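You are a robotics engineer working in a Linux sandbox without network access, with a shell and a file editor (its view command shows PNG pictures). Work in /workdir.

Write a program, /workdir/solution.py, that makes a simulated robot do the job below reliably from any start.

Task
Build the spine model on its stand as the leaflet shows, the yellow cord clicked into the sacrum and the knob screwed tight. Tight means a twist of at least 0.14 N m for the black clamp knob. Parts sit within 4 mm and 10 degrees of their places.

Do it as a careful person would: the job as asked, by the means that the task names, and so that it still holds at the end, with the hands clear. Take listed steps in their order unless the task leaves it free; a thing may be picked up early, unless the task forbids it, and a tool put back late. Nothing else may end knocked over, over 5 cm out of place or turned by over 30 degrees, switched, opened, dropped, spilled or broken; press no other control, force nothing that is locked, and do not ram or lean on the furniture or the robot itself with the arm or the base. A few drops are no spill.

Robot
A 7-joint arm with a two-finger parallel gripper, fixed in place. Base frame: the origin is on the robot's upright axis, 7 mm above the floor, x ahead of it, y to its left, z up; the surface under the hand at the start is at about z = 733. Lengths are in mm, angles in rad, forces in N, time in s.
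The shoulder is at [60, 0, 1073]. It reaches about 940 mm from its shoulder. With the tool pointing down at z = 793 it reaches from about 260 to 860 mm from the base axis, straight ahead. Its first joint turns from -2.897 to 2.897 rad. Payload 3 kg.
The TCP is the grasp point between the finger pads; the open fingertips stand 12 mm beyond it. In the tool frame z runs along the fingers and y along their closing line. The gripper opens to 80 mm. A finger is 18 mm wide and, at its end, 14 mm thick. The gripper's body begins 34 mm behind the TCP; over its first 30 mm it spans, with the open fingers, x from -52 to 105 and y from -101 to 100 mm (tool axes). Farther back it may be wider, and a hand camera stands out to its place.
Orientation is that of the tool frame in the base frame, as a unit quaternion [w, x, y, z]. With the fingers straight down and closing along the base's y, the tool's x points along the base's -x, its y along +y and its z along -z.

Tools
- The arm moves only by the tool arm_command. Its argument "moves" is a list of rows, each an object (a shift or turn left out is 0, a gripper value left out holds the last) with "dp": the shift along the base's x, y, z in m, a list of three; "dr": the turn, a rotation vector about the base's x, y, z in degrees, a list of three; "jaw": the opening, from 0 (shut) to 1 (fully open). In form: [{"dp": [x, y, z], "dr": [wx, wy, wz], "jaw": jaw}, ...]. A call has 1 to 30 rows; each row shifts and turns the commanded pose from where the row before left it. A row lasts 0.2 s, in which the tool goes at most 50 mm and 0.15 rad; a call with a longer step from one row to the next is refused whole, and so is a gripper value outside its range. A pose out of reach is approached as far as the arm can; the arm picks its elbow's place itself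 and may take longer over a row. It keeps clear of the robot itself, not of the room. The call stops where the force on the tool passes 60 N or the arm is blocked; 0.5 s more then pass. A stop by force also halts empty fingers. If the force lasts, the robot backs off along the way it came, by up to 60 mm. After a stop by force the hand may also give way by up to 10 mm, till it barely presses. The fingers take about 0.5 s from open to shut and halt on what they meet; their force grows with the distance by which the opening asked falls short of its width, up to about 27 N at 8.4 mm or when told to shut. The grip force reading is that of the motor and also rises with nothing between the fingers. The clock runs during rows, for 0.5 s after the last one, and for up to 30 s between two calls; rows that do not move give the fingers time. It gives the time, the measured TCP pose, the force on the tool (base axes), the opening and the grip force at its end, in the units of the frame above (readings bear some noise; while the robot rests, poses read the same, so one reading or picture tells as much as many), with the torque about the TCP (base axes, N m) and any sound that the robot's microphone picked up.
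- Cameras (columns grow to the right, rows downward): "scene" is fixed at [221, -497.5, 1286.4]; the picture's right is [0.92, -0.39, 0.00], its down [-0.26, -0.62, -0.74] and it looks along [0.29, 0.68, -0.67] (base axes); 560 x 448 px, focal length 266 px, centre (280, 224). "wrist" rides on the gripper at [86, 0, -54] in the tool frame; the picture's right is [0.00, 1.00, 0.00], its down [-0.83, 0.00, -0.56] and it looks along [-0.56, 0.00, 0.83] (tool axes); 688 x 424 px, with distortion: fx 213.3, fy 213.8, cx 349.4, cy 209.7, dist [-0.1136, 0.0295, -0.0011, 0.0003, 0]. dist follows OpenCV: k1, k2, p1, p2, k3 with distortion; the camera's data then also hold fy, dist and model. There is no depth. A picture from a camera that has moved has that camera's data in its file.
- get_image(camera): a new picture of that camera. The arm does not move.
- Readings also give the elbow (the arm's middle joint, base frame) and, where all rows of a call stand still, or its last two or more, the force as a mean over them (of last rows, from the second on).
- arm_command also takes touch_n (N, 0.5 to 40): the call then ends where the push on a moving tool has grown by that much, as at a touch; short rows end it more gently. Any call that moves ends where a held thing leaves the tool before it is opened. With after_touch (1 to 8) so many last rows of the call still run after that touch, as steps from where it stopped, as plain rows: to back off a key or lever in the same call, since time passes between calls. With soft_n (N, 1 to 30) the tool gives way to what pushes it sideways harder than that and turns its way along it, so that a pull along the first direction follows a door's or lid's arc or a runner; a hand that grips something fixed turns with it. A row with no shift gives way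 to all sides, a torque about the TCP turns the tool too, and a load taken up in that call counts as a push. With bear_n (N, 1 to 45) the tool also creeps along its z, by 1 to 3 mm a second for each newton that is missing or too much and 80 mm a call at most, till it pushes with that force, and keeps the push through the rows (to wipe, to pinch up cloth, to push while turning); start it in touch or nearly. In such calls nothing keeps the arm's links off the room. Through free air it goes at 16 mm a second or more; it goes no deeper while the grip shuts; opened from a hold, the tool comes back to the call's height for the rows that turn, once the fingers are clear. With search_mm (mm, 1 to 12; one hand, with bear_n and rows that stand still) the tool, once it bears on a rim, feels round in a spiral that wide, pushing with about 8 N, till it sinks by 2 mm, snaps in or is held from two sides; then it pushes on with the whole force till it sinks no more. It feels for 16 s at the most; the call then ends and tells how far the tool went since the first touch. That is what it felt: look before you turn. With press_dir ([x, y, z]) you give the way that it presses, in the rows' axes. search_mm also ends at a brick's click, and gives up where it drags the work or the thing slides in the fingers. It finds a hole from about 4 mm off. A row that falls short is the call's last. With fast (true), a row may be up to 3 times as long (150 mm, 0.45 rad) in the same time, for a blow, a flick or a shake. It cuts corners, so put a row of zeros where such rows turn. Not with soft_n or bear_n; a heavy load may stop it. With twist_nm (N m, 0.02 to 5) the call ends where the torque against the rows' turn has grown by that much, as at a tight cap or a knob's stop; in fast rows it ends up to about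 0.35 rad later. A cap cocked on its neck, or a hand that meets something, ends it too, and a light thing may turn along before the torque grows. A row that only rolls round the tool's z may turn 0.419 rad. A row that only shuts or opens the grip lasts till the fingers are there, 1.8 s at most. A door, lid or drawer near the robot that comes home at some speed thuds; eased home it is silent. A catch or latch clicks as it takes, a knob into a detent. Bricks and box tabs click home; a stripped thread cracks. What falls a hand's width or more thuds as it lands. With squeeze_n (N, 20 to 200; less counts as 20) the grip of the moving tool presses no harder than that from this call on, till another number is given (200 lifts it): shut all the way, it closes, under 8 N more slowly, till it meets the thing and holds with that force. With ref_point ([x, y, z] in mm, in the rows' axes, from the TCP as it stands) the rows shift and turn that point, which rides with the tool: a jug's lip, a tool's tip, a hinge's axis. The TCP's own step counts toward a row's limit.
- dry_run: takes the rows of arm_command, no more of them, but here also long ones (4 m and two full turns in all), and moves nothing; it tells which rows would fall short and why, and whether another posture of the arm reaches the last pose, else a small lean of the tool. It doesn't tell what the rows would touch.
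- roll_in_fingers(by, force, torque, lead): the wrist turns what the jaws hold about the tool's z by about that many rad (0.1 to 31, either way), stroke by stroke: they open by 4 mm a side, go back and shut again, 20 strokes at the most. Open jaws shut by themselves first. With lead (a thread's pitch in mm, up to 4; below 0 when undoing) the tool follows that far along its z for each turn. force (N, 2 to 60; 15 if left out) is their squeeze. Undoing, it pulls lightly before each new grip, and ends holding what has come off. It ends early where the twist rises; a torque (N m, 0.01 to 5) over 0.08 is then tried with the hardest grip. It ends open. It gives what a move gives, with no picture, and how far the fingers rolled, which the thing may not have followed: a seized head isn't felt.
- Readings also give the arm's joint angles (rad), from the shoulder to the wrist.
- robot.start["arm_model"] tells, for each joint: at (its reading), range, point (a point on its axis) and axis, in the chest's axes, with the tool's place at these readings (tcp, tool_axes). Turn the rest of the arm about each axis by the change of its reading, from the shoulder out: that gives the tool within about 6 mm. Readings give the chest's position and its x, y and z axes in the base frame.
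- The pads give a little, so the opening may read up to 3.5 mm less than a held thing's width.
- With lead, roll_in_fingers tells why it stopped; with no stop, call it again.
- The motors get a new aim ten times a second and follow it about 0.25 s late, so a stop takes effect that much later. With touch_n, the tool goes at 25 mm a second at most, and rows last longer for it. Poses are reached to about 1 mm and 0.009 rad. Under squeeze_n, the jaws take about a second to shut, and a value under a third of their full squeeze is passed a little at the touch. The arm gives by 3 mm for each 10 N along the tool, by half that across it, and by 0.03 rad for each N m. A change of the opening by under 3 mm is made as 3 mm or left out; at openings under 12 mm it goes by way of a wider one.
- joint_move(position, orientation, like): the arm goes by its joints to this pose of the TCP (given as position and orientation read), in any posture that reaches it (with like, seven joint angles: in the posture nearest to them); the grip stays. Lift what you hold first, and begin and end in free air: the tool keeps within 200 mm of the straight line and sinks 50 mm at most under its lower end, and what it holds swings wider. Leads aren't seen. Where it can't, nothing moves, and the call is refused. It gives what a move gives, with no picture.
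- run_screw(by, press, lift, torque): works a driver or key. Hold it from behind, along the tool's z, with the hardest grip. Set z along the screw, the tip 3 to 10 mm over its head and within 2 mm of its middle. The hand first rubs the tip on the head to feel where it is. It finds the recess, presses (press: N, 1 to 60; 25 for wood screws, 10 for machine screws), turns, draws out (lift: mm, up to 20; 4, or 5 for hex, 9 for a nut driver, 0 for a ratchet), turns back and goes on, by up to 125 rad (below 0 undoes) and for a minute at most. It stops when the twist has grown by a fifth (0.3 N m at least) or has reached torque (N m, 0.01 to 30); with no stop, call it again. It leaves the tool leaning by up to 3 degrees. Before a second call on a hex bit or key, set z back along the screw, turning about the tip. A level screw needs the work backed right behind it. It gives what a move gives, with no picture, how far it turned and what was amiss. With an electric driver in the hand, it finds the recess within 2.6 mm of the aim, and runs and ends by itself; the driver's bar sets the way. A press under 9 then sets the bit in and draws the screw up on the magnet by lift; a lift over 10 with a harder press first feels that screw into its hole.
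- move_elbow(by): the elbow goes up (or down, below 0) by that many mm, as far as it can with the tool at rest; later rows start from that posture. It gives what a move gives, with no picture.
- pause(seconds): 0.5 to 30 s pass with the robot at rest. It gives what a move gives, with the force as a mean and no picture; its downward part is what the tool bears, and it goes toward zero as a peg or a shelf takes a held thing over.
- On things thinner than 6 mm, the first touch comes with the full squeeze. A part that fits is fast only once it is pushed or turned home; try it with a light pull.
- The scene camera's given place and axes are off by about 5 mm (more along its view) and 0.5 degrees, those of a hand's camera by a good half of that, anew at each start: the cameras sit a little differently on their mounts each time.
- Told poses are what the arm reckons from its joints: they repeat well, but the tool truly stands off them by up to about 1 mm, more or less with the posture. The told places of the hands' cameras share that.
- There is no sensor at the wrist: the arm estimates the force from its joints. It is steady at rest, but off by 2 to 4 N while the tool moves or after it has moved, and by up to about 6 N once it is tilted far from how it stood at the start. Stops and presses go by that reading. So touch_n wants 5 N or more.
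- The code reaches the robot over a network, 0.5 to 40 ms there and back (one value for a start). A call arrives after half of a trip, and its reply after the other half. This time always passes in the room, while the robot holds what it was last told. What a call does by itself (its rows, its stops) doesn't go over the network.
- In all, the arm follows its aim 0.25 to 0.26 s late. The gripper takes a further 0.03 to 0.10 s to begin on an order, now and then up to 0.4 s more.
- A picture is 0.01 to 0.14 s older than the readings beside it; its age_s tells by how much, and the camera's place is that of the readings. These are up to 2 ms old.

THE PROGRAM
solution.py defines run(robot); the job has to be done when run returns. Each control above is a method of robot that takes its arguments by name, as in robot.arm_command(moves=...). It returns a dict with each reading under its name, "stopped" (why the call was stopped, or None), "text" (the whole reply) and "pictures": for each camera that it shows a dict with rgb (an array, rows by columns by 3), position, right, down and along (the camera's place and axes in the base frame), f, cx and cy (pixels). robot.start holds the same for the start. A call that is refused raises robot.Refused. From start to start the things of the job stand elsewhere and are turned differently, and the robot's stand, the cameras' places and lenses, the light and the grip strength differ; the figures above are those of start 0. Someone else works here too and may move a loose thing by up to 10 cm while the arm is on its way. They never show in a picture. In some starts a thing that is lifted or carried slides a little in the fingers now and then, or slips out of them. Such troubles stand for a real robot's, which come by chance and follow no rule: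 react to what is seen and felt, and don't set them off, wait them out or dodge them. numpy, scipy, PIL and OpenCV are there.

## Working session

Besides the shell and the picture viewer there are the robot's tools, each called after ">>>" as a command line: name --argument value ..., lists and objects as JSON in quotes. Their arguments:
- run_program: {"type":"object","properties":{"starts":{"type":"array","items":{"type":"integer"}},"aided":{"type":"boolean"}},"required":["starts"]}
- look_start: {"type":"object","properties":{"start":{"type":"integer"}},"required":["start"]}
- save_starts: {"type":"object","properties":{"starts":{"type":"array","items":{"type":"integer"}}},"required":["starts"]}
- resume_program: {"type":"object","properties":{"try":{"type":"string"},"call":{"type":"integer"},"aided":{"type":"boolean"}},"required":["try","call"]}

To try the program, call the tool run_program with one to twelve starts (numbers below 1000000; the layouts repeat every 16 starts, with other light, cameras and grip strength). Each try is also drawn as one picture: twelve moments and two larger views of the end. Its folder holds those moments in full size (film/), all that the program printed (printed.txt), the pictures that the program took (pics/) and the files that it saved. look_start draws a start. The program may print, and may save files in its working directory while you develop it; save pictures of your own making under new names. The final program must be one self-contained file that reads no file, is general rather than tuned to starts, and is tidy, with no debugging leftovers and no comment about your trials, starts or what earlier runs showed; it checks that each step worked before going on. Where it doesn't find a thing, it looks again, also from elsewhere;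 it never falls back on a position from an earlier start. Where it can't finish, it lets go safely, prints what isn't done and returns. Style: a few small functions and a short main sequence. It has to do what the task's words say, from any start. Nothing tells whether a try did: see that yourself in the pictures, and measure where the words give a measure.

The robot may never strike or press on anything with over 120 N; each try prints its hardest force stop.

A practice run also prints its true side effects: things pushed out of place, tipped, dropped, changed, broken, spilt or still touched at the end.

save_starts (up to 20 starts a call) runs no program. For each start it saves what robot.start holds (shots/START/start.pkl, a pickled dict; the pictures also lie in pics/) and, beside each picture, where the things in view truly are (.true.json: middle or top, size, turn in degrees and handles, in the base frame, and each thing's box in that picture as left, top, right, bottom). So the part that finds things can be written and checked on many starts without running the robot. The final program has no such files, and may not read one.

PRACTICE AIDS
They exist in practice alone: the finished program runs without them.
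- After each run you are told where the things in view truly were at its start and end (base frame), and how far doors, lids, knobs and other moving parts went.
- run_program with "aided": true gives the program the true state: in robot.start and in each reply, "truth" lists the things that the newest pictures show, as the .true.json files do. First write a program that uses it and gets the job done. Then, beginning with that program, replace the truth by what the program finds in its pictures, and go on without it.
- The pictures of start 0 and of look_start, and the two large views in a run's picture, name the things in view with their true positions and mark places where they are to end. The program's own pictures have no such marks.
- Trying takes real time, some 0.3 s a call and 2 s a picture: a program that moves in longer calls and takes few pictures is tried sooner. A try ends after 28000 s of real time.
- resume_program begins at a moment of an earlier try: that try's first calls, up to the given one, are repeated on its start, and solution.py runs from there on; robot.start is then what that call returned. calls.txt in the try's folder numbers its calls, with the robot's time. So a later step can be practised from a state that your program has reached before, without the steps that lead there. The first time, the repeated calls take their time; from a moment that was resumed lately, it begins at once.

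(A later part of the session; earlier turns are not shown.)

>>> run_program --starts '[5000,5001,5002,5003,5004,5005,5006,5007,5008,5009,5010,5011]'

```text
start 5000: the program ran to its end; ended at 1614 s after 1150 calls; force stops 0; side effects: none; picture: runs/056_start5000/film.png
truly, at the start (base frame, mm): model stand middle [620.0, -63.0, 887.0], turned 82.0 degrees; model sacrum middle [408.0, 289.0, 767.0], turned -146.0 degrees; grey spinal disc middle [561.0, -205.0, 748.0], turned 49.0 degrees; red tipped vertebra middle [618.0, 500.0, 758.0], turned -64.0 degrees; red spinal disc middle [617.0, -294.0, 748.0], turned 154.0 degrees; orange tipped vertebra middle [477.0, 139.0, 758.0], turned 172.0 degrees; grey spinal disc middle [890.0, -77.0, 748.0], turned 173.0 degrees; green tipped vertebra middle [789.0, 87.0, 758.0], turned 179.0 degrees; grey spinal disc middle [681.0, 68.0, 748.0], turned 180.0 degrees; blue tipped vertebra middle [792.0, -63.0, 758.0], turned -161.0 degrees; grey spinal disc middle [464.0, -230.0, 748.0], turned 91.0 degrees; purple tipped vertebra middle [435.0, 466.0, 758.0], turned 53.0 degrees; grey spinal disc middle [843.0, -190.0, 748.0], turned 0.0 degrees; black tipped vertebra middle [629.0, 234.0, 758.0], turned 161.0 degrees; yellow spinal cord rod middle [730.0, -253.0, 867.0], turned 3.0 degrees; black clamp knob middle [428.0, -49.0, 751.0], turned 100.0 degrees
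truly, at the end (base frame, mm): model stand middle [626.0, -64.0, 887.0], turned 83.0 degrees; model sacrum middle [623.0, -64.0, 783.0], turned 86.0 degrees; grey spinal disc middle [635.0, -65.0, 918.0], turned 82.0 degrees; red tipped vertebra middle [613.0, -64.0, 832.0], turned 86.0 degrees; orange tipped vertebra middle [613.0, -63.0, 867.0], turned 85.0 degrees; green tipped vertebra middle [613.0, -63.0, 902.0], turned 86.0 degrees; blue tipped vertebra middle [613.0, -64.0, 938.0], turned 84.0 degrees; grey spinal disc middle [635.0, -66.0, 988.0], turned 82.0 degrees; purple tipped vertebra middle [613.0, -65.0, 973.0], turned 88.0 degrees; grey spinal disc middle [634.0, -65.0, 953.0], turned 86.0 degrees; black tipped vertebra middle [612.0, -63.0, 1008.0], turned 83.0 degrees; yellow spinal cord rod middle [608.0, -63.0, 892.0], turned 92.0 degrees; black clamp knob middle [635.0, -65.0, 1027.0], turned 47.0 degrees
Looking again: nothing was felt where the pictures showed it.
Looking again: the disc that was looked at has been moved.
The spine model is built.

start 5001: the program ran to its end; ended at 1609 s after 1155 calls; force stops 0; side effects: none; picture: runs/056_start5001/film.png
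truly, at the start (base frame, mm): model stand middle [419.0, 332.0, 883.0], turned 34.0 degrees; model sacrum middle [567.0, 419.0, 759.0], turned -29.0 degrees; grey spinal disc middle [532.0, 151.0, 739.0], turned 39.0 degrees; red tipped vertebra middle [320.0, 760.0, 749.0], turned -44.0 degrees; red spinal disc middle [697.0, 107.0, 739.0], turned 156.0 degrees; orange tipped vertebra middle [175.0, 734.0, 749.0], turned 111.0 degrees; grey spinal disc middle [672.0, 269.0, 739.0], turned 14.0 degrees; green tipped vertebra middle [481.0, 645.0, 749.0], turned -45.0 degrees; grey spinal disc middle [558.0, 274.0, 739.0], turned -97.0 degrees; blue tipped vertebra middle [786.0, 309.0, 749.0], turned -165.0 degrees; grey spinal disc middle [872.0, 132.0, 739.0], turned -156.0 degrees; purple tipped vertebra middle [405.0, 521.0, 749.0], turned 117.0 degrees; grey spinal disc middle [671.0, 181.0, 739.0], turned -17.0 degrees; black tipped vertebra middle [296.0, 454.0, 749.0], turned 24.0 degrees; yellow spinal cord rod middle [745.0, 239.0, 863.0], turned 33.0 degrees; black clamp knob middle [686.0, 457.0, 743.0], turned 113.0 degrees
truly, at the end (base frame, mm): model stand middle [422.0, 331.0, 883.0], turned 35.0 degrees; model sacrum middle [421.0, 332.0, 775.0], turned 36.0 degrees; grey spinal disc middle [428.0, 321.0, 988.0], turned 35.0 degrees; red tipped vertebra middle [416.0, 341.0, 827.0], turned 33.0 degrees; orange tipped vertebra middle [417.0, 341.0, 863.0], turned 31.0 degrees; grey spinal disc middle [428.0, 322.0, 879.0], turned -144.0 degrees; green tipped vertebra middle [414.0, 340.0, 900.0], turned 39.0 degrees; grey spinal disc middle [429.0, 322.0, 952.0], turned -143.0 degrees; blue tipped vertebra middle [416.0, 342.0, 936.0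], turned 31.0 degrees; purple tipped vertebra middle [414.0, 341.0, 973.0], turned 37.0 degrees; grey spinal disc middle [428.0, 322.0, 915.0], turned 30.0 degrees; black tipped vertebra middle [414.0, 342.0, 1009.0], turned 35.0 degrees; yellow spinal cord rod middle [412.0, 345.0, 889.0], turned 69.0 degrees; black clamp knob middle [428.0, 322.0, 1030.0], turned -39.0 degrees
Trying again: the L4 slipped out of the fingers.
The spine model is built.

start 5002: the program ran to its end; ended at 1490 s after 1126 calls; force stops 0; side effects: none; picture: runs/056_start5002/film.png
truly, at the start (base frame, mm): model stand middle [475.0, 116.0, 880.0], turned 121.0 degrees; model sacrum middle [336.0, 582.0, 765.0], turned 66.0 degrees; grey spinal disc middle [795.0, 325.0, 746.0], turned -161.0 degrees; red tipped vertebra middle [556.0, 546.0, 756.0], turned 115.0 degrees; red spinal disc middle [669.0, 19.0, 746.0], turned 5.0 degrees; orange tipped vertebra middle [293.0, 330.0, 756.0], turned 87.0 degrees; grey spinal disc middle [579.0, -25.0, 746.0], turned -35.0 degrees; green tipped vertebra middle [630.0, 139.0, 756.0], turned 132.0 degrees; grey spinal disc middle [555.0, 365.0, 746.0], turned 158.0 degrees; blue tipped vertebra middle [620.0, -104.0, 756.0], turned -166.0 degrees; grey spinal disc middle [492.0, -229.0, 746.0], turned -95.0 degrees; purple tipped vertebra middle [557.0, 661.0, 756.0], turned 8.0 degrees; grey spinal disc middle [795.0, -39.0, 746.0], turned 111.0 degrees; black tipped vertebra middle [450.0, 452.0, 756.0], turned -100.0 degrees; yellow spinal cord rod middle [721.0, -33.0, 861.0], turned 11.0 degrees; black clamp knob middle [810.0, -101.0, 750.0], turned -138.0 degrees
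truly, at the end (base frame, mm): model stand middle [476.0, 115.0, 880.0], turned 123.0 degrees; model sacrum middle [474.0, 113.0, 780.0], turned 125.0 degrees; red tipped vertebra middle [467.0, 107.0, 827.0], turned 125.0 degrees; orange tipped vertebra middle [466.0, 107.0, 861.0], turned 124.0 degrees; green tipped vertebra middle [466.0, 109.0, 894.0], turned 121.0 degrees; blue tipped vertebra middle [466.0, 107.0, 928.0], turned 124.0 degrees; grey spinal disc middle [484.0, 119.0, 976.0], turned 121.0 degrees; purple tipped vertebra middle [466.0, 107.0, 961.0], turned 125.0 degrees; black tipped vertebra middle [465.0, 108.0, 995.0], turned 121.0 degrees; yellow spinal cord rod middle [463.0, 105.0, 885.0], turned 137.0 degrees; black clamp knob middle [484.0, 120.0, 1015.0], turned -123.0 degrees
Looking again: the disc that was looked at has been moved.
The spine model is built.

start 5003: the program ran to its end; ended at 1474 s after 1054 calls; force stops 0; side effects: none; picture: runs/056_start5003/film.png
truly, at the start (base frame, mm): model stand middle [637.0, 114.0, 871.0], turned 172.0 degrees; model sacrum middle [643.0, 270.0, 758.0], turned -174.0 degrees; grey spinal disc middle [590.0, -181.0, 739.0], turned -158.0 degrees; red tipped vertebra middle [701.0, 579.0, 749.0], turned -170.0 degrees; red spinal disc middle [764.0, 91.0, 739.0], turned -142.0 degrees; orange tipped vertebra middle [459.0, 184.0, 749.0], turned 178.0 degrees; grey spinal disc middle [494.0, -4.0, 739.0], turned 174.0 degrees; green tipped vertebra middle [333.0, 407.0, 749.0], turned 96.0 degrees; grey spinal disc middle [604.0, -293.0, 739.0], turned -127.0 degrees; blue tipped vertebra middle [385.0, -85.0, 749.0], turned 160.0 degrees; grey spinal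 disc middle [828.0, -64.0, 739.0], turned 168.0 degrees; purple tipped vertebra middle [592.0, 477.0, 749.0], turned 65.0 degrees; grey spinal disc middle [633.0, -82.0, 739.0], turned 154.0 degrees; black tipped vertebra middle [677.0, 367.0, 749.0], turned -152.0 degrees; yellow spinal cord rod middle [743.0, -140.0, 852.0], turned 5.0 degrees; black clamp knob middle [785.0, -275.0, 743.0], turned -25.0 degrees
truly, at the end (base frame, mm): model stand middle [637.0, 112.0, 871.0], turned 159.0 degrees; model sacrum middle [637.0, 109.0, 773.0], turned 161.0 degrees; grey spinal disc middle [640.0, 121.0, 933.0], turned -19.0 degrees; red tipped vertebra middle [634.0, 101.0, 819.0], turned 160.0 degrees; red spinal disc middle [641.0, 120.0, 833.0], turned -27.0 degrees; orange tipped vertebra middle [633.0, 101.0, 852.0], turned 160.0 degrees; grey spinal disc middle [641.0, 121.0, 966.0], turned 158.0 degrees; green tipped vertebra middle [633.0, 101.0, 885.0], turned 160.0 degrees; blue tipped vertebra middle [635.0, 100.0, 919.0], turned 166.0 degrees; purple tipped vertebra middle [635.0, 100.0, 952.0], turned 164.0 degrees; black tipped vertebra middle [635.0, 100.0, 985.0], turned 165.0 degrees; yellow spinal cord rod middle [632.0, 96.0, 876.0], turned 166.0 degrees; black clamp knob middle [640.0, 120.0, 1005.0], turned -129.0 degrees
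The spine model is built.

start 5004: the program ran to its end; ended at 1334 s after 960 calls; force stops 0; side effects: none; picture: runs/056_start5004/film.png
truly, at the start (base frame, mm): model stand middle [642.0, -53.0, 881.0], turned -8.0 degrees; model sacrum middle [490.0, -120.0, 763.0], turned 180.0 degrees; grey spinal disc middle [663.0, -272.0, 743.0], turned 165.0 degrees; red tipped vertebra middle [706.0, 399.0, 753.0], turned 152.0 degrees; red spinal disc middle [540.0, -355.0, 743.0], turned 24.0 degrees; orange tipped vertebra middle [374.0, 371.0, 753.0], turned 54.0 degrees; grey spinal disc middle [662.0, -395.0, 743.0], turned -30.0 degrees; green tipped vertebra middle [613.0, 241.0, 753.0], turned 167.0 degrees; grey spinal disc middle [470.0, 27.0, 743.0], turned 147.0 degrees; blue tipped vertebra middle [778.0, -251.0, 753.0], turned 95.0 degrees; grey spinal disc middle [664.0, -198.0, 743.0], turned 82.0 degrees; purple tipped vertebra middle [577.0, 418.0, 753.0], turned 10.0 degrees; grey spinal disc middle [649.0, -466.0, 743.0], turned 48.0 degrees; black tipped vertebra middle [504.0, 142.0, 753.0], turned 59.0 degrees; yellow spinal cord rod middle [723.0, -294.0, 862.0], turned 7.0 degrees; black clamp knob middle [582.0, -282.0, 747.0], turned -128.0 degrees
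truly, at the end (base frame, mm): model stand middle [626.0, -53.0, 881.0], turned -9.0 degrees; model sacrum middle [626.0, -51.0, 778.0], turned -11.0 degrees; red tipped vertebra middle [626.0, -41.0, 827.0], turned -6.0 degrees; orange tipped vertebra middle [627.0, -41.0, 862.0], turned -7.0 degrees; green tipped vertebra middle [629.0, -41.0, 897.0], turned -13.0 degrees; grey spinal disc middle [623.0, -62.0, 982.0], turned 171.0 degrees; blue tipped vertebra middle [629.0, -41.0, 932.0], turned -14.0 degrees; grey spinal disc middle [624.0, -63.0, 947.0], turned 172.0 degrees; purple tipped vertebra middle [628.0, -41.0, 967.0], turned -11.0 degrees; black tipped vertebra middle [628.0, -40.0, 1002.0], turned -9.0 degrees; yellow spinal cord rod middle [629.0, -36.0, 887.0], turned -2.0 degrees; black clamp knob middle [624.0, -62.0, 1021.0], turned 83.0 degrees
The spine model is built.

start 5005: the program ran to its end; ended at 1726 s after 1229 calls; force stops 0; side effects: none; picture: runs/056_start5005/film.png
truly, at the start (base frame, mm): model stand middle [649.0, 158.0, 882.0], turned -69.0 degrees; model sacrum middle [418.0, -28.0, 764.0], turned 71.0 degrees; grey spinal disc middle [518.0, 142.0, 745.0], turned 8.0 degrees; red tipped vertebra middle [601.0, 551.0, 755.0], turned -130.0 degrees; red spinal disc middle [625.0, -17.0, 745.0], turned 112.0 degrees; orange tipped vertebra middle [428.0, 114.0, 755.0], turned 85.0 degrees; grey spinal disc middle [838.0, -134.0, 745.0], turned 20.0 degrees; green tipped vertebra middle [706.0, 382.0, 755.0], turned 81.0 degrees; grey spinal disc middle [647.0, -240.0, 745.0], turned 26.0 degrees; blue tipped vertebra middle [815.0, -6.0, 755.0], turned -46.0 degrees; grey spinal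 disc middle [647.0, -356.0, 745.0], turned 78.0 degrees; purple tipped vertebra middle [312.0, 250.0, 755.0], turned -2.0 degrees; grey spinal disc middle [748.0, -234.0, 745.0], turned 123.0 degrees; black tipped vertebra middle [445.0, 537.0, 755.0], turned 149.0 degrees; yellow spinal cord rod middle [742.0, -123.0, 863.0], turned 12.0 degrees; black clamp knob middle [615.0, -139.0, 749.0], turned -77.0 degrees
truly, at the end (base frame, mm): model stand middle [657.0, 154.0, 882.0], turned -72.0 degrees; model sacrum middle [659.0, 155.0, 780.0], turned -72.0 degrees; grey spinal disc middle [648.0, 151.0, 982.0], turned -72.0 degrees; red tipped vertebra middle [669.0, 159.0, 828.0], turned -71.0 degrees; orange tipped vertebra middle [668.0, 160.0, 863.0], turned -67.0 degrees; green tipped vertebra middle [669.0, 158.0, 898.0], turned -74.0 degrees; grey spinal disc middle [648.0, 151.0, 947.0], turned -73.0 degrees; blue tipped vertebra middle [668.0, 158.0, 932.0], turned -70.0 degrees; grey spinal disc middle [647.0, 151.0, 913.0], turned -74.0 degrees; purple tipped vertebra middle [668.0, 158.0, 967.0], turned -70.0 degrees; grey spinal disc middle [648.0, 151.0, 878.0], turned 114.0 degrees; black tipped vertebra middle [669.0, 158.0, 1002.0], turned -72.0 degrees; black clamp knob middle [648.0, 151.0, 1022.0], turned 114.0 degrees
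Looking again: the disc that was looked at has been moved.
The L5 was not straightened: the hand met something on its way down.
The L5 was not straightened: the hand met something on its way down.
The L5 was not straightened: the hand met something on its way down.
The L5 was not straightened: the hand met something on its way down.
The red disc was not straightened: the hand met something on its way down.
The grey disc was not straightened: the hand met something on its way down.
The grey disc was not straightened: the hand met something on its way down.
The grey disc was not straightened: the hand met something on its way down.
The spine model is built.

start 5006: the program ran to its end; ended at 1599 s after 1146 calls; force stops 0; side effects: none; picture: runs/056_start5006/film.png
truly, at the start (base frame, mm): model stand middle [584.0, 491.0, 896.0], turned 34.0 degrees; model sacrum middle [315.0, 530.0, 771.0], turned 32.0 degrees; grey spinal disc middle [666.0, 381.0, 750.0], turned -70.0 degrees; red tipped vertebra middle [442.0, 765.0, 761.0], turned 107.0 degrees; red spinal disc middle [617.0, -45.0, 750.0], turned -119.0 degrees; orange tipped vertebra middle [323.0, 706.0, 761.0], turned 161.0 degrees; grey spinal disc middle [838.0, 71.0, 750.0], turned -92.0 degrees; green tipped vertebra middle [740.0, 308.0, 761.0], turned -139.0 degrees; grey spinal disc middle [663.0, 106.0, 750.0], turned 25.0 degrees; blue tipped vertebra middle [621.0, 261.0, 761.0], turned -39.0 degrees; grey spinal disc middle [410.0, 293.0, 750.0], turned -32.0 degrees; purple tipped vertebra middle [341.0, 392.0, 761.0], turned -147.0 degrees; grey spinal disc middle [458.0, 219.0, 750.0], turned 74.0 degrees; black tipped vertebra middle [465.0, 582.0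, 761.0], turned -116.0 degrees; yellow spinal cord rod middle [808.0, 147.0, 875.0], turned 32.0 degrees
truly, at the end (base frame, mm): model stand middle [585.0, 490.0, 896.0], turned 34.0 degrees; model sacrum middle [583.0, 493.0, 787.0], turned 34.0 degrees; red tipped vertebra middle [578.0, 500.0, 839.0], turned 35.0 degrees; orange tipped vertebra middle [578.0, 501.0, 876.0], turned 36.0 degrees; green tipped vertebra middle [578.0, 501.0, 913.0], turned 36.0 degrees; blue tipped vertebra middle [576.0, 500.0, 950.0], turned 40.0 degrees; grey spinal disc middle [591.0, 482.0, 1003.0], turned -151.0 degrees; purple tipped vertebra middle [577.0, 501.0, 987.0], turned 37.0 degrees; grey spinal disc middle [591.0, 482.0, 966.0], turned 36.0 degrees; black tipped vertebra middle [579.0, 503.0, 1023.0], turned 30.0 degrees; yellow spinal cord rod middle [574.0, 506.0, 902.0], turned 67.0 degrees; black clamp knob middle [591.0, 482.0, 1044.0], turned 133.0 degrees; spine model leaflet middle [753.0, 714.0, 877.0], turned -61.0 degrees
The spine model is built.

start 5007: the program ran to its end; ended at 3216 s after 1474 calls; force stops 0; side effects: none; picture: runs/056_start5007/film.png
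truly, at the start (base frame, mm): model stand middle [640.0, 90.0, 885.0], turned 79.0 degrees; model sacrum middle [304.0, 162.0, 763.0], turned 77.0 degrees; grey spinal disc middle [719.0, -351.0, 744.0], turned 116.0 degrees; red tipped vertebra middle [638.0, 374.0, 754.0], turned 11.0 degrees; red spinal disc middle [702.0, -62.0, 744.0], turned -66.0 degrees; orange tipped vertebra middle [446.0, 299.0, 754.0], turned -27.0 degrees; grey spinal disc middle [568.0, -267.0, 744.0], turned -43.0 degrees; green tipped vertebra middle [381.0, 31.0, 754.0], turned -16.0 degrees; grey spinal disc middle [616.0, -132.0, 744.0], turned -173.0 degrees; blue tipped vertebra middle [830.0, -97.0, 754.0], turned -115.0 degrees; grey spinal disc middle [693.0, -141.0, 744.0], turned -4.0 degrees; purple tipped vertebra middle [429.0, 478.0, 754.0], turned 38.0 degrees; grey spinal disc middle [836.0, -223.0, 744.0], turned 112.0 degrees; black tipped vertebra middle [714.0, 275.0, 754.0], turned -179.0 degrees; yellow spinal cord rod middle [776.0, -198.0, 865.0], turned 15.0 degrees; black clamp knob middle [385.0, -126.0, 748.0], turned -173.0 degrees
truly, at the end (base frame, mm): model stand middle [620.0, 87.0, 885.0], turned 80.0 degrees; model sacrum middle [304.0, 162.0, 763.0], turned 77.0 degrees; grey spinal disc middle [719.0, -351.0, 744.0], turned 116.0 degrees; red tipped vertebra middle [638.0, 374.0, 754.0], turned 11.0 degrees; red spinal disc middle [702.0, -62.0, 744.0], turned -66.0 degrees; orange tipped vertebra middle [446.0, 299.0, 754.0], turned -27.0 degrees; grey spinal disc middle [568.0, -267.0, 744.0], turned -43.0 degrees; green tipped vertebra middle [381.0, 31.0, 754.0], turned -16.0 degrees; grey spinal disc middle [616.0, -132.0, 744.0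], turned -173.0 degrees; blue tipped vertebra middle [830.0, -97.0, 754.0], turned -115.0 degrees; grey spinal disc middle [693.0, -141.0, 744.0], turned -4.0 degrees; purple tipped vertebra middle [429.0, 478.0, 754.0], turned 38.0 degrees; grey spinal disc middle [836.0, -223.0, 744.0], turned 112.0 degrees; black tipped vertebra middle [714.0, 275.0, 754.0], turned -179.0 degrees; yellow spinal cord rod middle [776.0, -198.0, 865.0], turned 15.0 degrees; black clamp knob middle [385.0, -126.0, 748.0], turned -173.0 degrees
Trying again: the sacrum was not found.
Trying again: the fingers did not close on the sacrum.
Trying again: the sacrum was not found.
Trying again: the sacrum was not found.
Trying again: the fingers did not close on the sacrum.
Trying again: the fingers did not close on the sacrum.
Trying again: the sacrum was not found.
Trying again: the sacrum was not found.
Trying again: the sacrum was not found.
Trying again: the fingers did not close on the sacrum.
Stopped: the sacrum could not be fitted. Not done: sacrum, cord, grey disc, L5, red disc, L4, grey disc, L3, grey disc, L2, grey disc, L1, grey disc, T12, knob.

start 5008: the program ran to its end; ended at 1732 s after 1204 calls; force stops 0; side effects: none; picture: runs/056_start5008/film.png
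truly, at the start (base frame, mm): model stand middle [476.0, -76.0, 881.0], turned 113.0 degrees; model sacrum middle [695.0, 102.0, 758.0], turned 25.0 degrees; grey spinal disc middle [583.0, -302.0, 738.0], turned 54.0 degrees; red tipped vertebra middle [691.0, 583.0, 748.0], turned -140.0 degrees; red spinal disc middle [522.0, 139.0, 738.0], turned 126.0 degrees; orange tipped vertebra middle [374.0, 278.0, 748.0], turned -131.0 degrees; grey spinal disc middle [747.0, -256.0, 738.0], turned 84.0 degrees; green tipped vertebra middle [735.0, 262.0, 748.0], turned -48.0 degrees; grey spinal disc middle [443.0, -224.0, 738.0], turned -115.0 degrees; blue tipped vertebra middle [875.0, -210.0, 748.0], turned -152.0 degrees; grey spinal disc middle [721.0, -66.0, 738.0], turned 148.0 degrees; purple tipped vertebra middle [355.0, 485.0, 748.0], turned -48.0 degrees; grey spinal disc middle [794.0, 8.0, 738.0], turned -26.0 degrees; black tipped vertebra middle [619.0, 386.0, 748.0], turned 32.0 degrees; yellow spinal cord rod middle [798.0, -147.0, 861.0], turned 13.0 degrees; black clamp knob middle [811.0, -81.0, 742.0], turned -99.0 degrees
truly, at the end (base frame, mm): model stand middle [476.0, -77.0, 881.0], turned 111.0 degrees; model sacrum middle [474.0, -79.0, 774.0], turned 111.0 degrees; grey spinal disc middle [485.0, -73.0, 949.0], turned 112.0 degrees; red tipped vertebra middle [465.0, -83.0, 825.0], turned 115.0 degrees; orange tipped vertebra middle [465.0, -82.0, 861.0], turned 114.0 degrees; green tipped vertebra middle [464.0, -81.0, 897.0], turned 109.0 degrees; grey spinal disc middle [486.0, -73.0, 986.0], turned -70.0 degrees; blue tipped vertebra middle [464.0, -82.0, 934.0], turned 112.0 degrees; grey spinal disc middle [485.0, -73.0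, 913.0], turned 110.0 degrees; purple tipped vertebra middle [464.0, -82.0, 970.0], turned 112.0 degrees; black tipped vertebra middle [465.0, -83.0, 1006.0], turned 113.0 degrees; yellow spinal cord rod middle [459.0, -85.0, 887.0], turned 64.0 degrees; black clamp knob middle [486.0, -74.0, 1027.0], turned -120.0 degrees
Trying again: the cord slipped out of the fingers.
Trying again: the arm was stopped while looking round.
Trying again: the grey disc has shifted in the fingers.
The spine model is built.

start 5009: the program ran to its end; ended at 1712 s after 1249 calls; force stops 0; side effects: none; picture: runs/056_start5009/film.png
truly, at the start (base frame, mm): model stand middle [691.0, -235.0, 887.0], turned -133.0 degrees; model sacrum middle [601.0, 48.0, 768.0], turned -105.0 degrees; grey spinal disc middle [476.0, -470.0, 748.0], turned 162.0 degrees; red tipped vertebra middle [736.0, 302.0, 759.0], turned -118.0 degrees; red spinal disc middle [782.0, -466.0, 748.0], turned -127.0 degrees; orange tipped vertebra middle [390.0, 54.0, 759.0], turned 176.0 degrees; grey spinal disc middle [543.0, -176.0, 748.0], turned -19.0 degrees; green tipped vertebra middle [715.0, -50.0, 759.0], turned -62.0 degrees; grey spinal disc middle [594.0, -552.0, 748.0], turned -153.0 degrees; blue tipped vertebra middle [719.0, -565.0, 759.0], turned 149.0 degrees; grey spinal disc middle [564.0, -66.0, 748.0], turned 52.0 degrees; purple tipped vertebra middle [429.0, 192.0, 759.0], turned -48.0 degrees; grey spinal disc middle [608.0, -456.0, 748.0], turned -131.0 degrees; black tipped vertebra middle [613.0, 205.0, 759.0], turned -85.0 degrees; yellow spinal cord rod middle [704.0, -413.0, 868.0], turned -2.0 degrees; black clamp knob middle [472.0,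 -165.0, 752.0], turned 179.0 degrees
truly, at the end (base frame, mm): model stand middle [691.0, -233.0, 887.0], turned -134.0 degrees; model sacrum middle [693.0, -236.0, 784.0], turned -134.0 degrees; red tipped vertebra middle [700.0, -242.0, 833.0], turned -133.0 degrees; orange tipped vertebra middle [701.0, -241.0, 868.0], turned -131.0 degrees; grey spinal disc middle [684.0, -227.0, 953.0], turned 42.0 degrees; green tipped vertebra middle [700.0, -243.0, 903.0], turned -136.0 degrees; blue tipped vertebra middle [698.0, -243.0, 938.0], turned -138.0 degrees; grey spinal disc middle [683.0, -227.0, 988.0], turned -135.0 degrees; purple tipped vertebra middle [699.0, -242.0, 973.0], turned -134.0 degrees; black tipped vertebra middle [700.0, -243.0, 1008.0], turned -133.0 degrees; yellow spinal cord rod middle [704.0, -246.0, 893.0], turned -136.0 degrees; black clamp knob middle [684.0, -227.0, 1028.0], turned 85.0 degrees
Trying again: the grey disc slipped out of the fingers.
Trying again: the grey disc slipped out of the fingers.
The spine model is built.

start 5010: the program ran to its end; ended at 1379 s after 1015 calls; force stops 0; side effects: none; picture: runs/056_start5010/film.png
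truly, at the start (base frame, mm): model stand middle [621.0, 286.0, 894.0], turned -150.0 degrees; model sacrum middle [632.0, 97.0, 770.0], turned -142.0 degrees; grey spinal disc middle [888.0, 238.0, 750.0], turned -87.0 degrees; red tipped vertebra middle [498.0, 720.0, 760.0], turned -7.0 degrees; red spinal disc middle [746.0, 5.0, 750.0], turned 52.0 degrees; orange tipped vertebra middle [347.0, 293.0, 760.0], turned 154.0 degrees; grey spinal disc middle [539.0, 141.0, 750.0], turned -16.0 degrees; green tipped vertebra middle [780.0, 329.0, 760.0], turned 166.0 degrees; grey spinal disc middle [497.0, 247.0, 750.0], turned 139.0 degrees; blue tipped vertebra middle [781.0, 159.0, 760.0], turned 64.0 degrees; grey spinal disc middle [916.0, -114.0, 750.0], turned -147.0 degrees; purple tipped vertebra middle [491.0, 385.0, 760.0], turned 121.0 degrees; grey spinal disc middle [791.0, -93.0, 750.0], turned 64.0 degrees; black tipped vertebra middle [596.0, 433.0, 760.0], turned -111.0 degrees; yellow spinal cord rod middle [843.0, 102.0, 874.0], turned 30.0 degrees; black clamp knob middle [634.0, -108.0, 754.0], turned 164.0 degrees
truly, at the end (base frame, mm): model stand middle [621.0, 286.0, 894.0], turned -155.0 degrees; model sacrum middle [622.0, 284.0, 786.0], turned -156.0 degrees; grey spinal disc middle [617.0, 296.0, 926.0], turned 27.0 degrees; red tipped vertebra middle [627.0, 276.0, 838.0], turned -155.0 degrees; red spinal disc middle [617.0, 296.0, 853.0], turned -151.0 degrees; orange tipped vertebra middle [628.0, 275.0, 874.0], turned -151.0 degrees; grey spinal disc middle [617.0, 295.0, 962.0], turned -158.0 degrees; green tipped vertebra middle [626.0, 275.0, 910.0], turned -155.0 degrees; grey spinal disc middle [617.0, 296.0,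 999.0], turned 24.0 degrees; blue tipped vertebra middle [627.0, 275.0, 947.0], turned -154.0 degrees; grey spinal disc middle [616.0, 296.0, 890.0], turned 22.0 degrees; purple tipped vertebra middle [626.0, 274.0, 983.0], turned -158.0 degrees; grey spinal disc middle [617.0, 296.0, 817.0], turned -152.0 degrees; black tipped vertebra middle [626.0, 274.0, 1020.0], turned -156.0 degrees; yellow spinal cord rod middle [628.0, 270.0, 900.0], turned 144.0 degrees; black clamp knob middle [617.0, 296.0, 1041.0], turned 23.0 degrees
The spine model is built.

start 5011: the program ran to its end; ended at 1580 s after 1086 calls; force stops 0; side effects: none; picture: runs/056_start5011/film.png
truly, at the start (base frame, mm): model stand middle [836.0, 87.0, 888.0], turned -93.0 degrees; model sacrum middle [473.0, 438.0, 764.0], turned 83.0 degrees; grey spinal disc middle [508.0, 166.0, 744.0], turned -106.0 degrees; red tipped vertebra middle [690.0, 544.0, 755.0], turned 150.0 degrees; red spinal disc middle [569.0, 10.0, 744.0], turned 42.0 degrees; orange tipped vertebra middle [482.0, 271.0, 755.0], turned 20.0 degrees; grey spinal disc middle [588.0, 130.0, 744.0], turned -18.0 degrees; green tipped vertebra middle [644.0, 309.0, 755.0], turned 45.0 degrees; grey spinal disc middle [626.0, -223.0, 744.0], turned 79.0 degrees; blue tipped vertebra middle [686.0, 58.0, 755.0], turned -154.0 degrees; grey spinal disc middle [478.0, 27.0, 744.0], turned 40.0 degrees; purple tipped vertebra middle [543.0, 585.0, 755.0], turned 177.0 degrees; grey spinal disc middle [383.0, -145.0, 744.0], turned -89.0 degrees; black tipped vertebra middle [761.0, 356.0, 755.0], turned 5.0 degrees; yellow spinal cord rod middle [729.0, -79.0, 868.0], turned -4.0 degrees; black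 clamp knob middle [909.0, -102.0, 748.0], turned -90.0 degrees
truly, at the end (base frame, mm): model stand middle [791.0, 88.0, 888.0], turned -102.0 degrees; model sacrum middle [793.0, 88.0, 781.0], turned -102.0 degrees; grey spinal disc middle [781.0, 90.0, 920.0], turned 77.0 degrees; red tipped vertebra middle [803.0, 87.0, 832.0], turned -100.0 degrees; orange tipped vertebra middle [803.0, 87.0, 868.0], turned -100.0 degrees; grey spinal disc middle [781.0, 91.0, 884.0], turned -102.0 degrees; green tipped vertebra middle [804.0, 87.0, 905.0], turned -97.0 degrees; blue tipped vertebra middle [804.0, 88.0, 941.0], turned -98.0 degrees; grey spinal disc middle [782.0, 91.0, 957.0], turned -104.0 degrees; purple tipped vertebra middle [805.0, 86.0, 978.0], turned -102.0 degrees; grey spinal disc middle [782.0, 91.0, 993.0], turned 80.0 degrees; black tipped vertebra middle [805.0, 86.0, 1014.0], turned -101.0 degrees; yellow spinal cord rod middle [808.0, 85.0, 894.0], turned -107.0 degrees; black clamp knob middle [781.0, 90.0, 1034.0], turned -32.0 degrees
Trying again: the fingers did not close on the grey disc.
Trying again: the grey disc slipped out of the fingers.
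The spine model is built.
```

```bash
cd /workdir; ls; cmp solution.py final_v1.py && echo same; ls runs/056_start5007; ls runs/056_start5007/pics | head -50; cat runs/056_start5007/printed.txt | head -40
```

```text
base.py
col0.py
cols.pkl
dbg.py
e1.py
e10.py
e11.py
e2.py
e3.py
e4.py
e5.py
e6.py
e7.py
e8.py
e9.py
ed1.py
ed2.py
ed3.py
ed4.py
ev.sh
final_v1.py
kin0.py
lg.sh
lib0.py
main.py
mk.sh
mont.py
pics
rep.py
runs
shots
show.py
solution.py
src
src_v1
src_v2
src_v3
src_v4
src_v5
src_v6
src_v7
src_v8
src_v9
start0
strip.py
t1.py
t2.py
t3.py
t4.py
t5.py
t6.py
ta.py
ta1.py
ta2.py
ta3.py
ta4.py
ta5.py
ta6.py
ta7.py
ta8.py
ta9.py
tb.py
tb1.py
tb2.py
tb3.py
tb4.py
tb5.py
tb6.py
tc.py
tc1.py
tc2.py
tc3.py
tc4.py
tc5.py
tc6.py
tc7.py
tc8.py
tc9.py
td1.py
td2.py
td3.py
td4.py
td5.py
td6.py
td7.py
td8.py
td9.py
tdrift.py
te1.py
te2.py
te3.py
te4.py
tf.py
tf2.py
tg.py
ti.py
ti2.py
ti3.py
ti4.py
ti5.py
ti6.py
ti7.py
ti8.py
tk.py
tl.py
tm.py
tp.py
tq.py
tq2.py
tq3.py
tq4.py
tr.py
tr1.py
tr2.py
tr3.py
tr4.py
tr5.py
tr6.py
tr7.py
ts.py
tv1.py
tv2.py
tv3.py
ty.py
tz.py
tz2.py
tz3.py
tz4.py
tz5.py
tz6.py
tz7.py
tz8.py
v
v1.png
x1.py
x10.py
x11.py
x12.py
x13.py
x14.py
x15.py
x16.py
x17.py
x18.py
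x2.py
x3.py
x4.py
x5.py
x6.py
x7.py
x8.py
x9.py
same
calls.txt
film
film.png
pics
printed.txt
solution.py
000_scene.json
000_scene.png
000_wrist.json
000_wrist.png
002_wrist.json
002_wrist.png
004_wrist.json
004_wrist.png
007_wrist.json
007_wrist.png
009_wrist.json
009_wrist.png
011_wrist.json
011_wrist.png
014_wrist.json
014_wrist.png
016_wrist.json
016_wrist.png
019_wrist.json
019_wrist.png
021_wrist.json
021_wrist.png
023_wrist.json
023_wrist.png
026_wrist.json
026_wrist.png
028_wrist.json
028_wrist.png
030_wrist.json
030_wrist.png
033_wrist.json
033_wrist.png
036_wrist.json
036_wrist.png
038_wrist.json
038_wrist.png
040_wrist.json
040_wrist.png
043_wrist.json
043_wrist.png
045_wrist.json
045_wrist.png
047_wrist.json
047_wrist.png
050_wrist.json
050_wrist.png
062_wrist.json
062_wrist.png
064_wrist.json
064_wrist.png
Trying again: the sacrum was not found.
Trying again: the fingers did not close on the sacrum.
Trying again: the sacrum was not found.
Trying again: the sacrum was not found.
Trying again: the fingers did not close on the sacrum.
Trying again: the fingers did not close on the sacrum.
Trying again: the sacrum was not found.
Trying again: the sacrum was not found.
Trying again: the sacrum was not found.
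Trying again: the fingers did not close on the sacrum.
Stopped: the sacrum could not be fitted. Not done: sacrum, cord, grey disc, L5, red disc, L4, grey disc, L3, grey disc, L2, grey disc, L1, grey disc, T12, knob.
```

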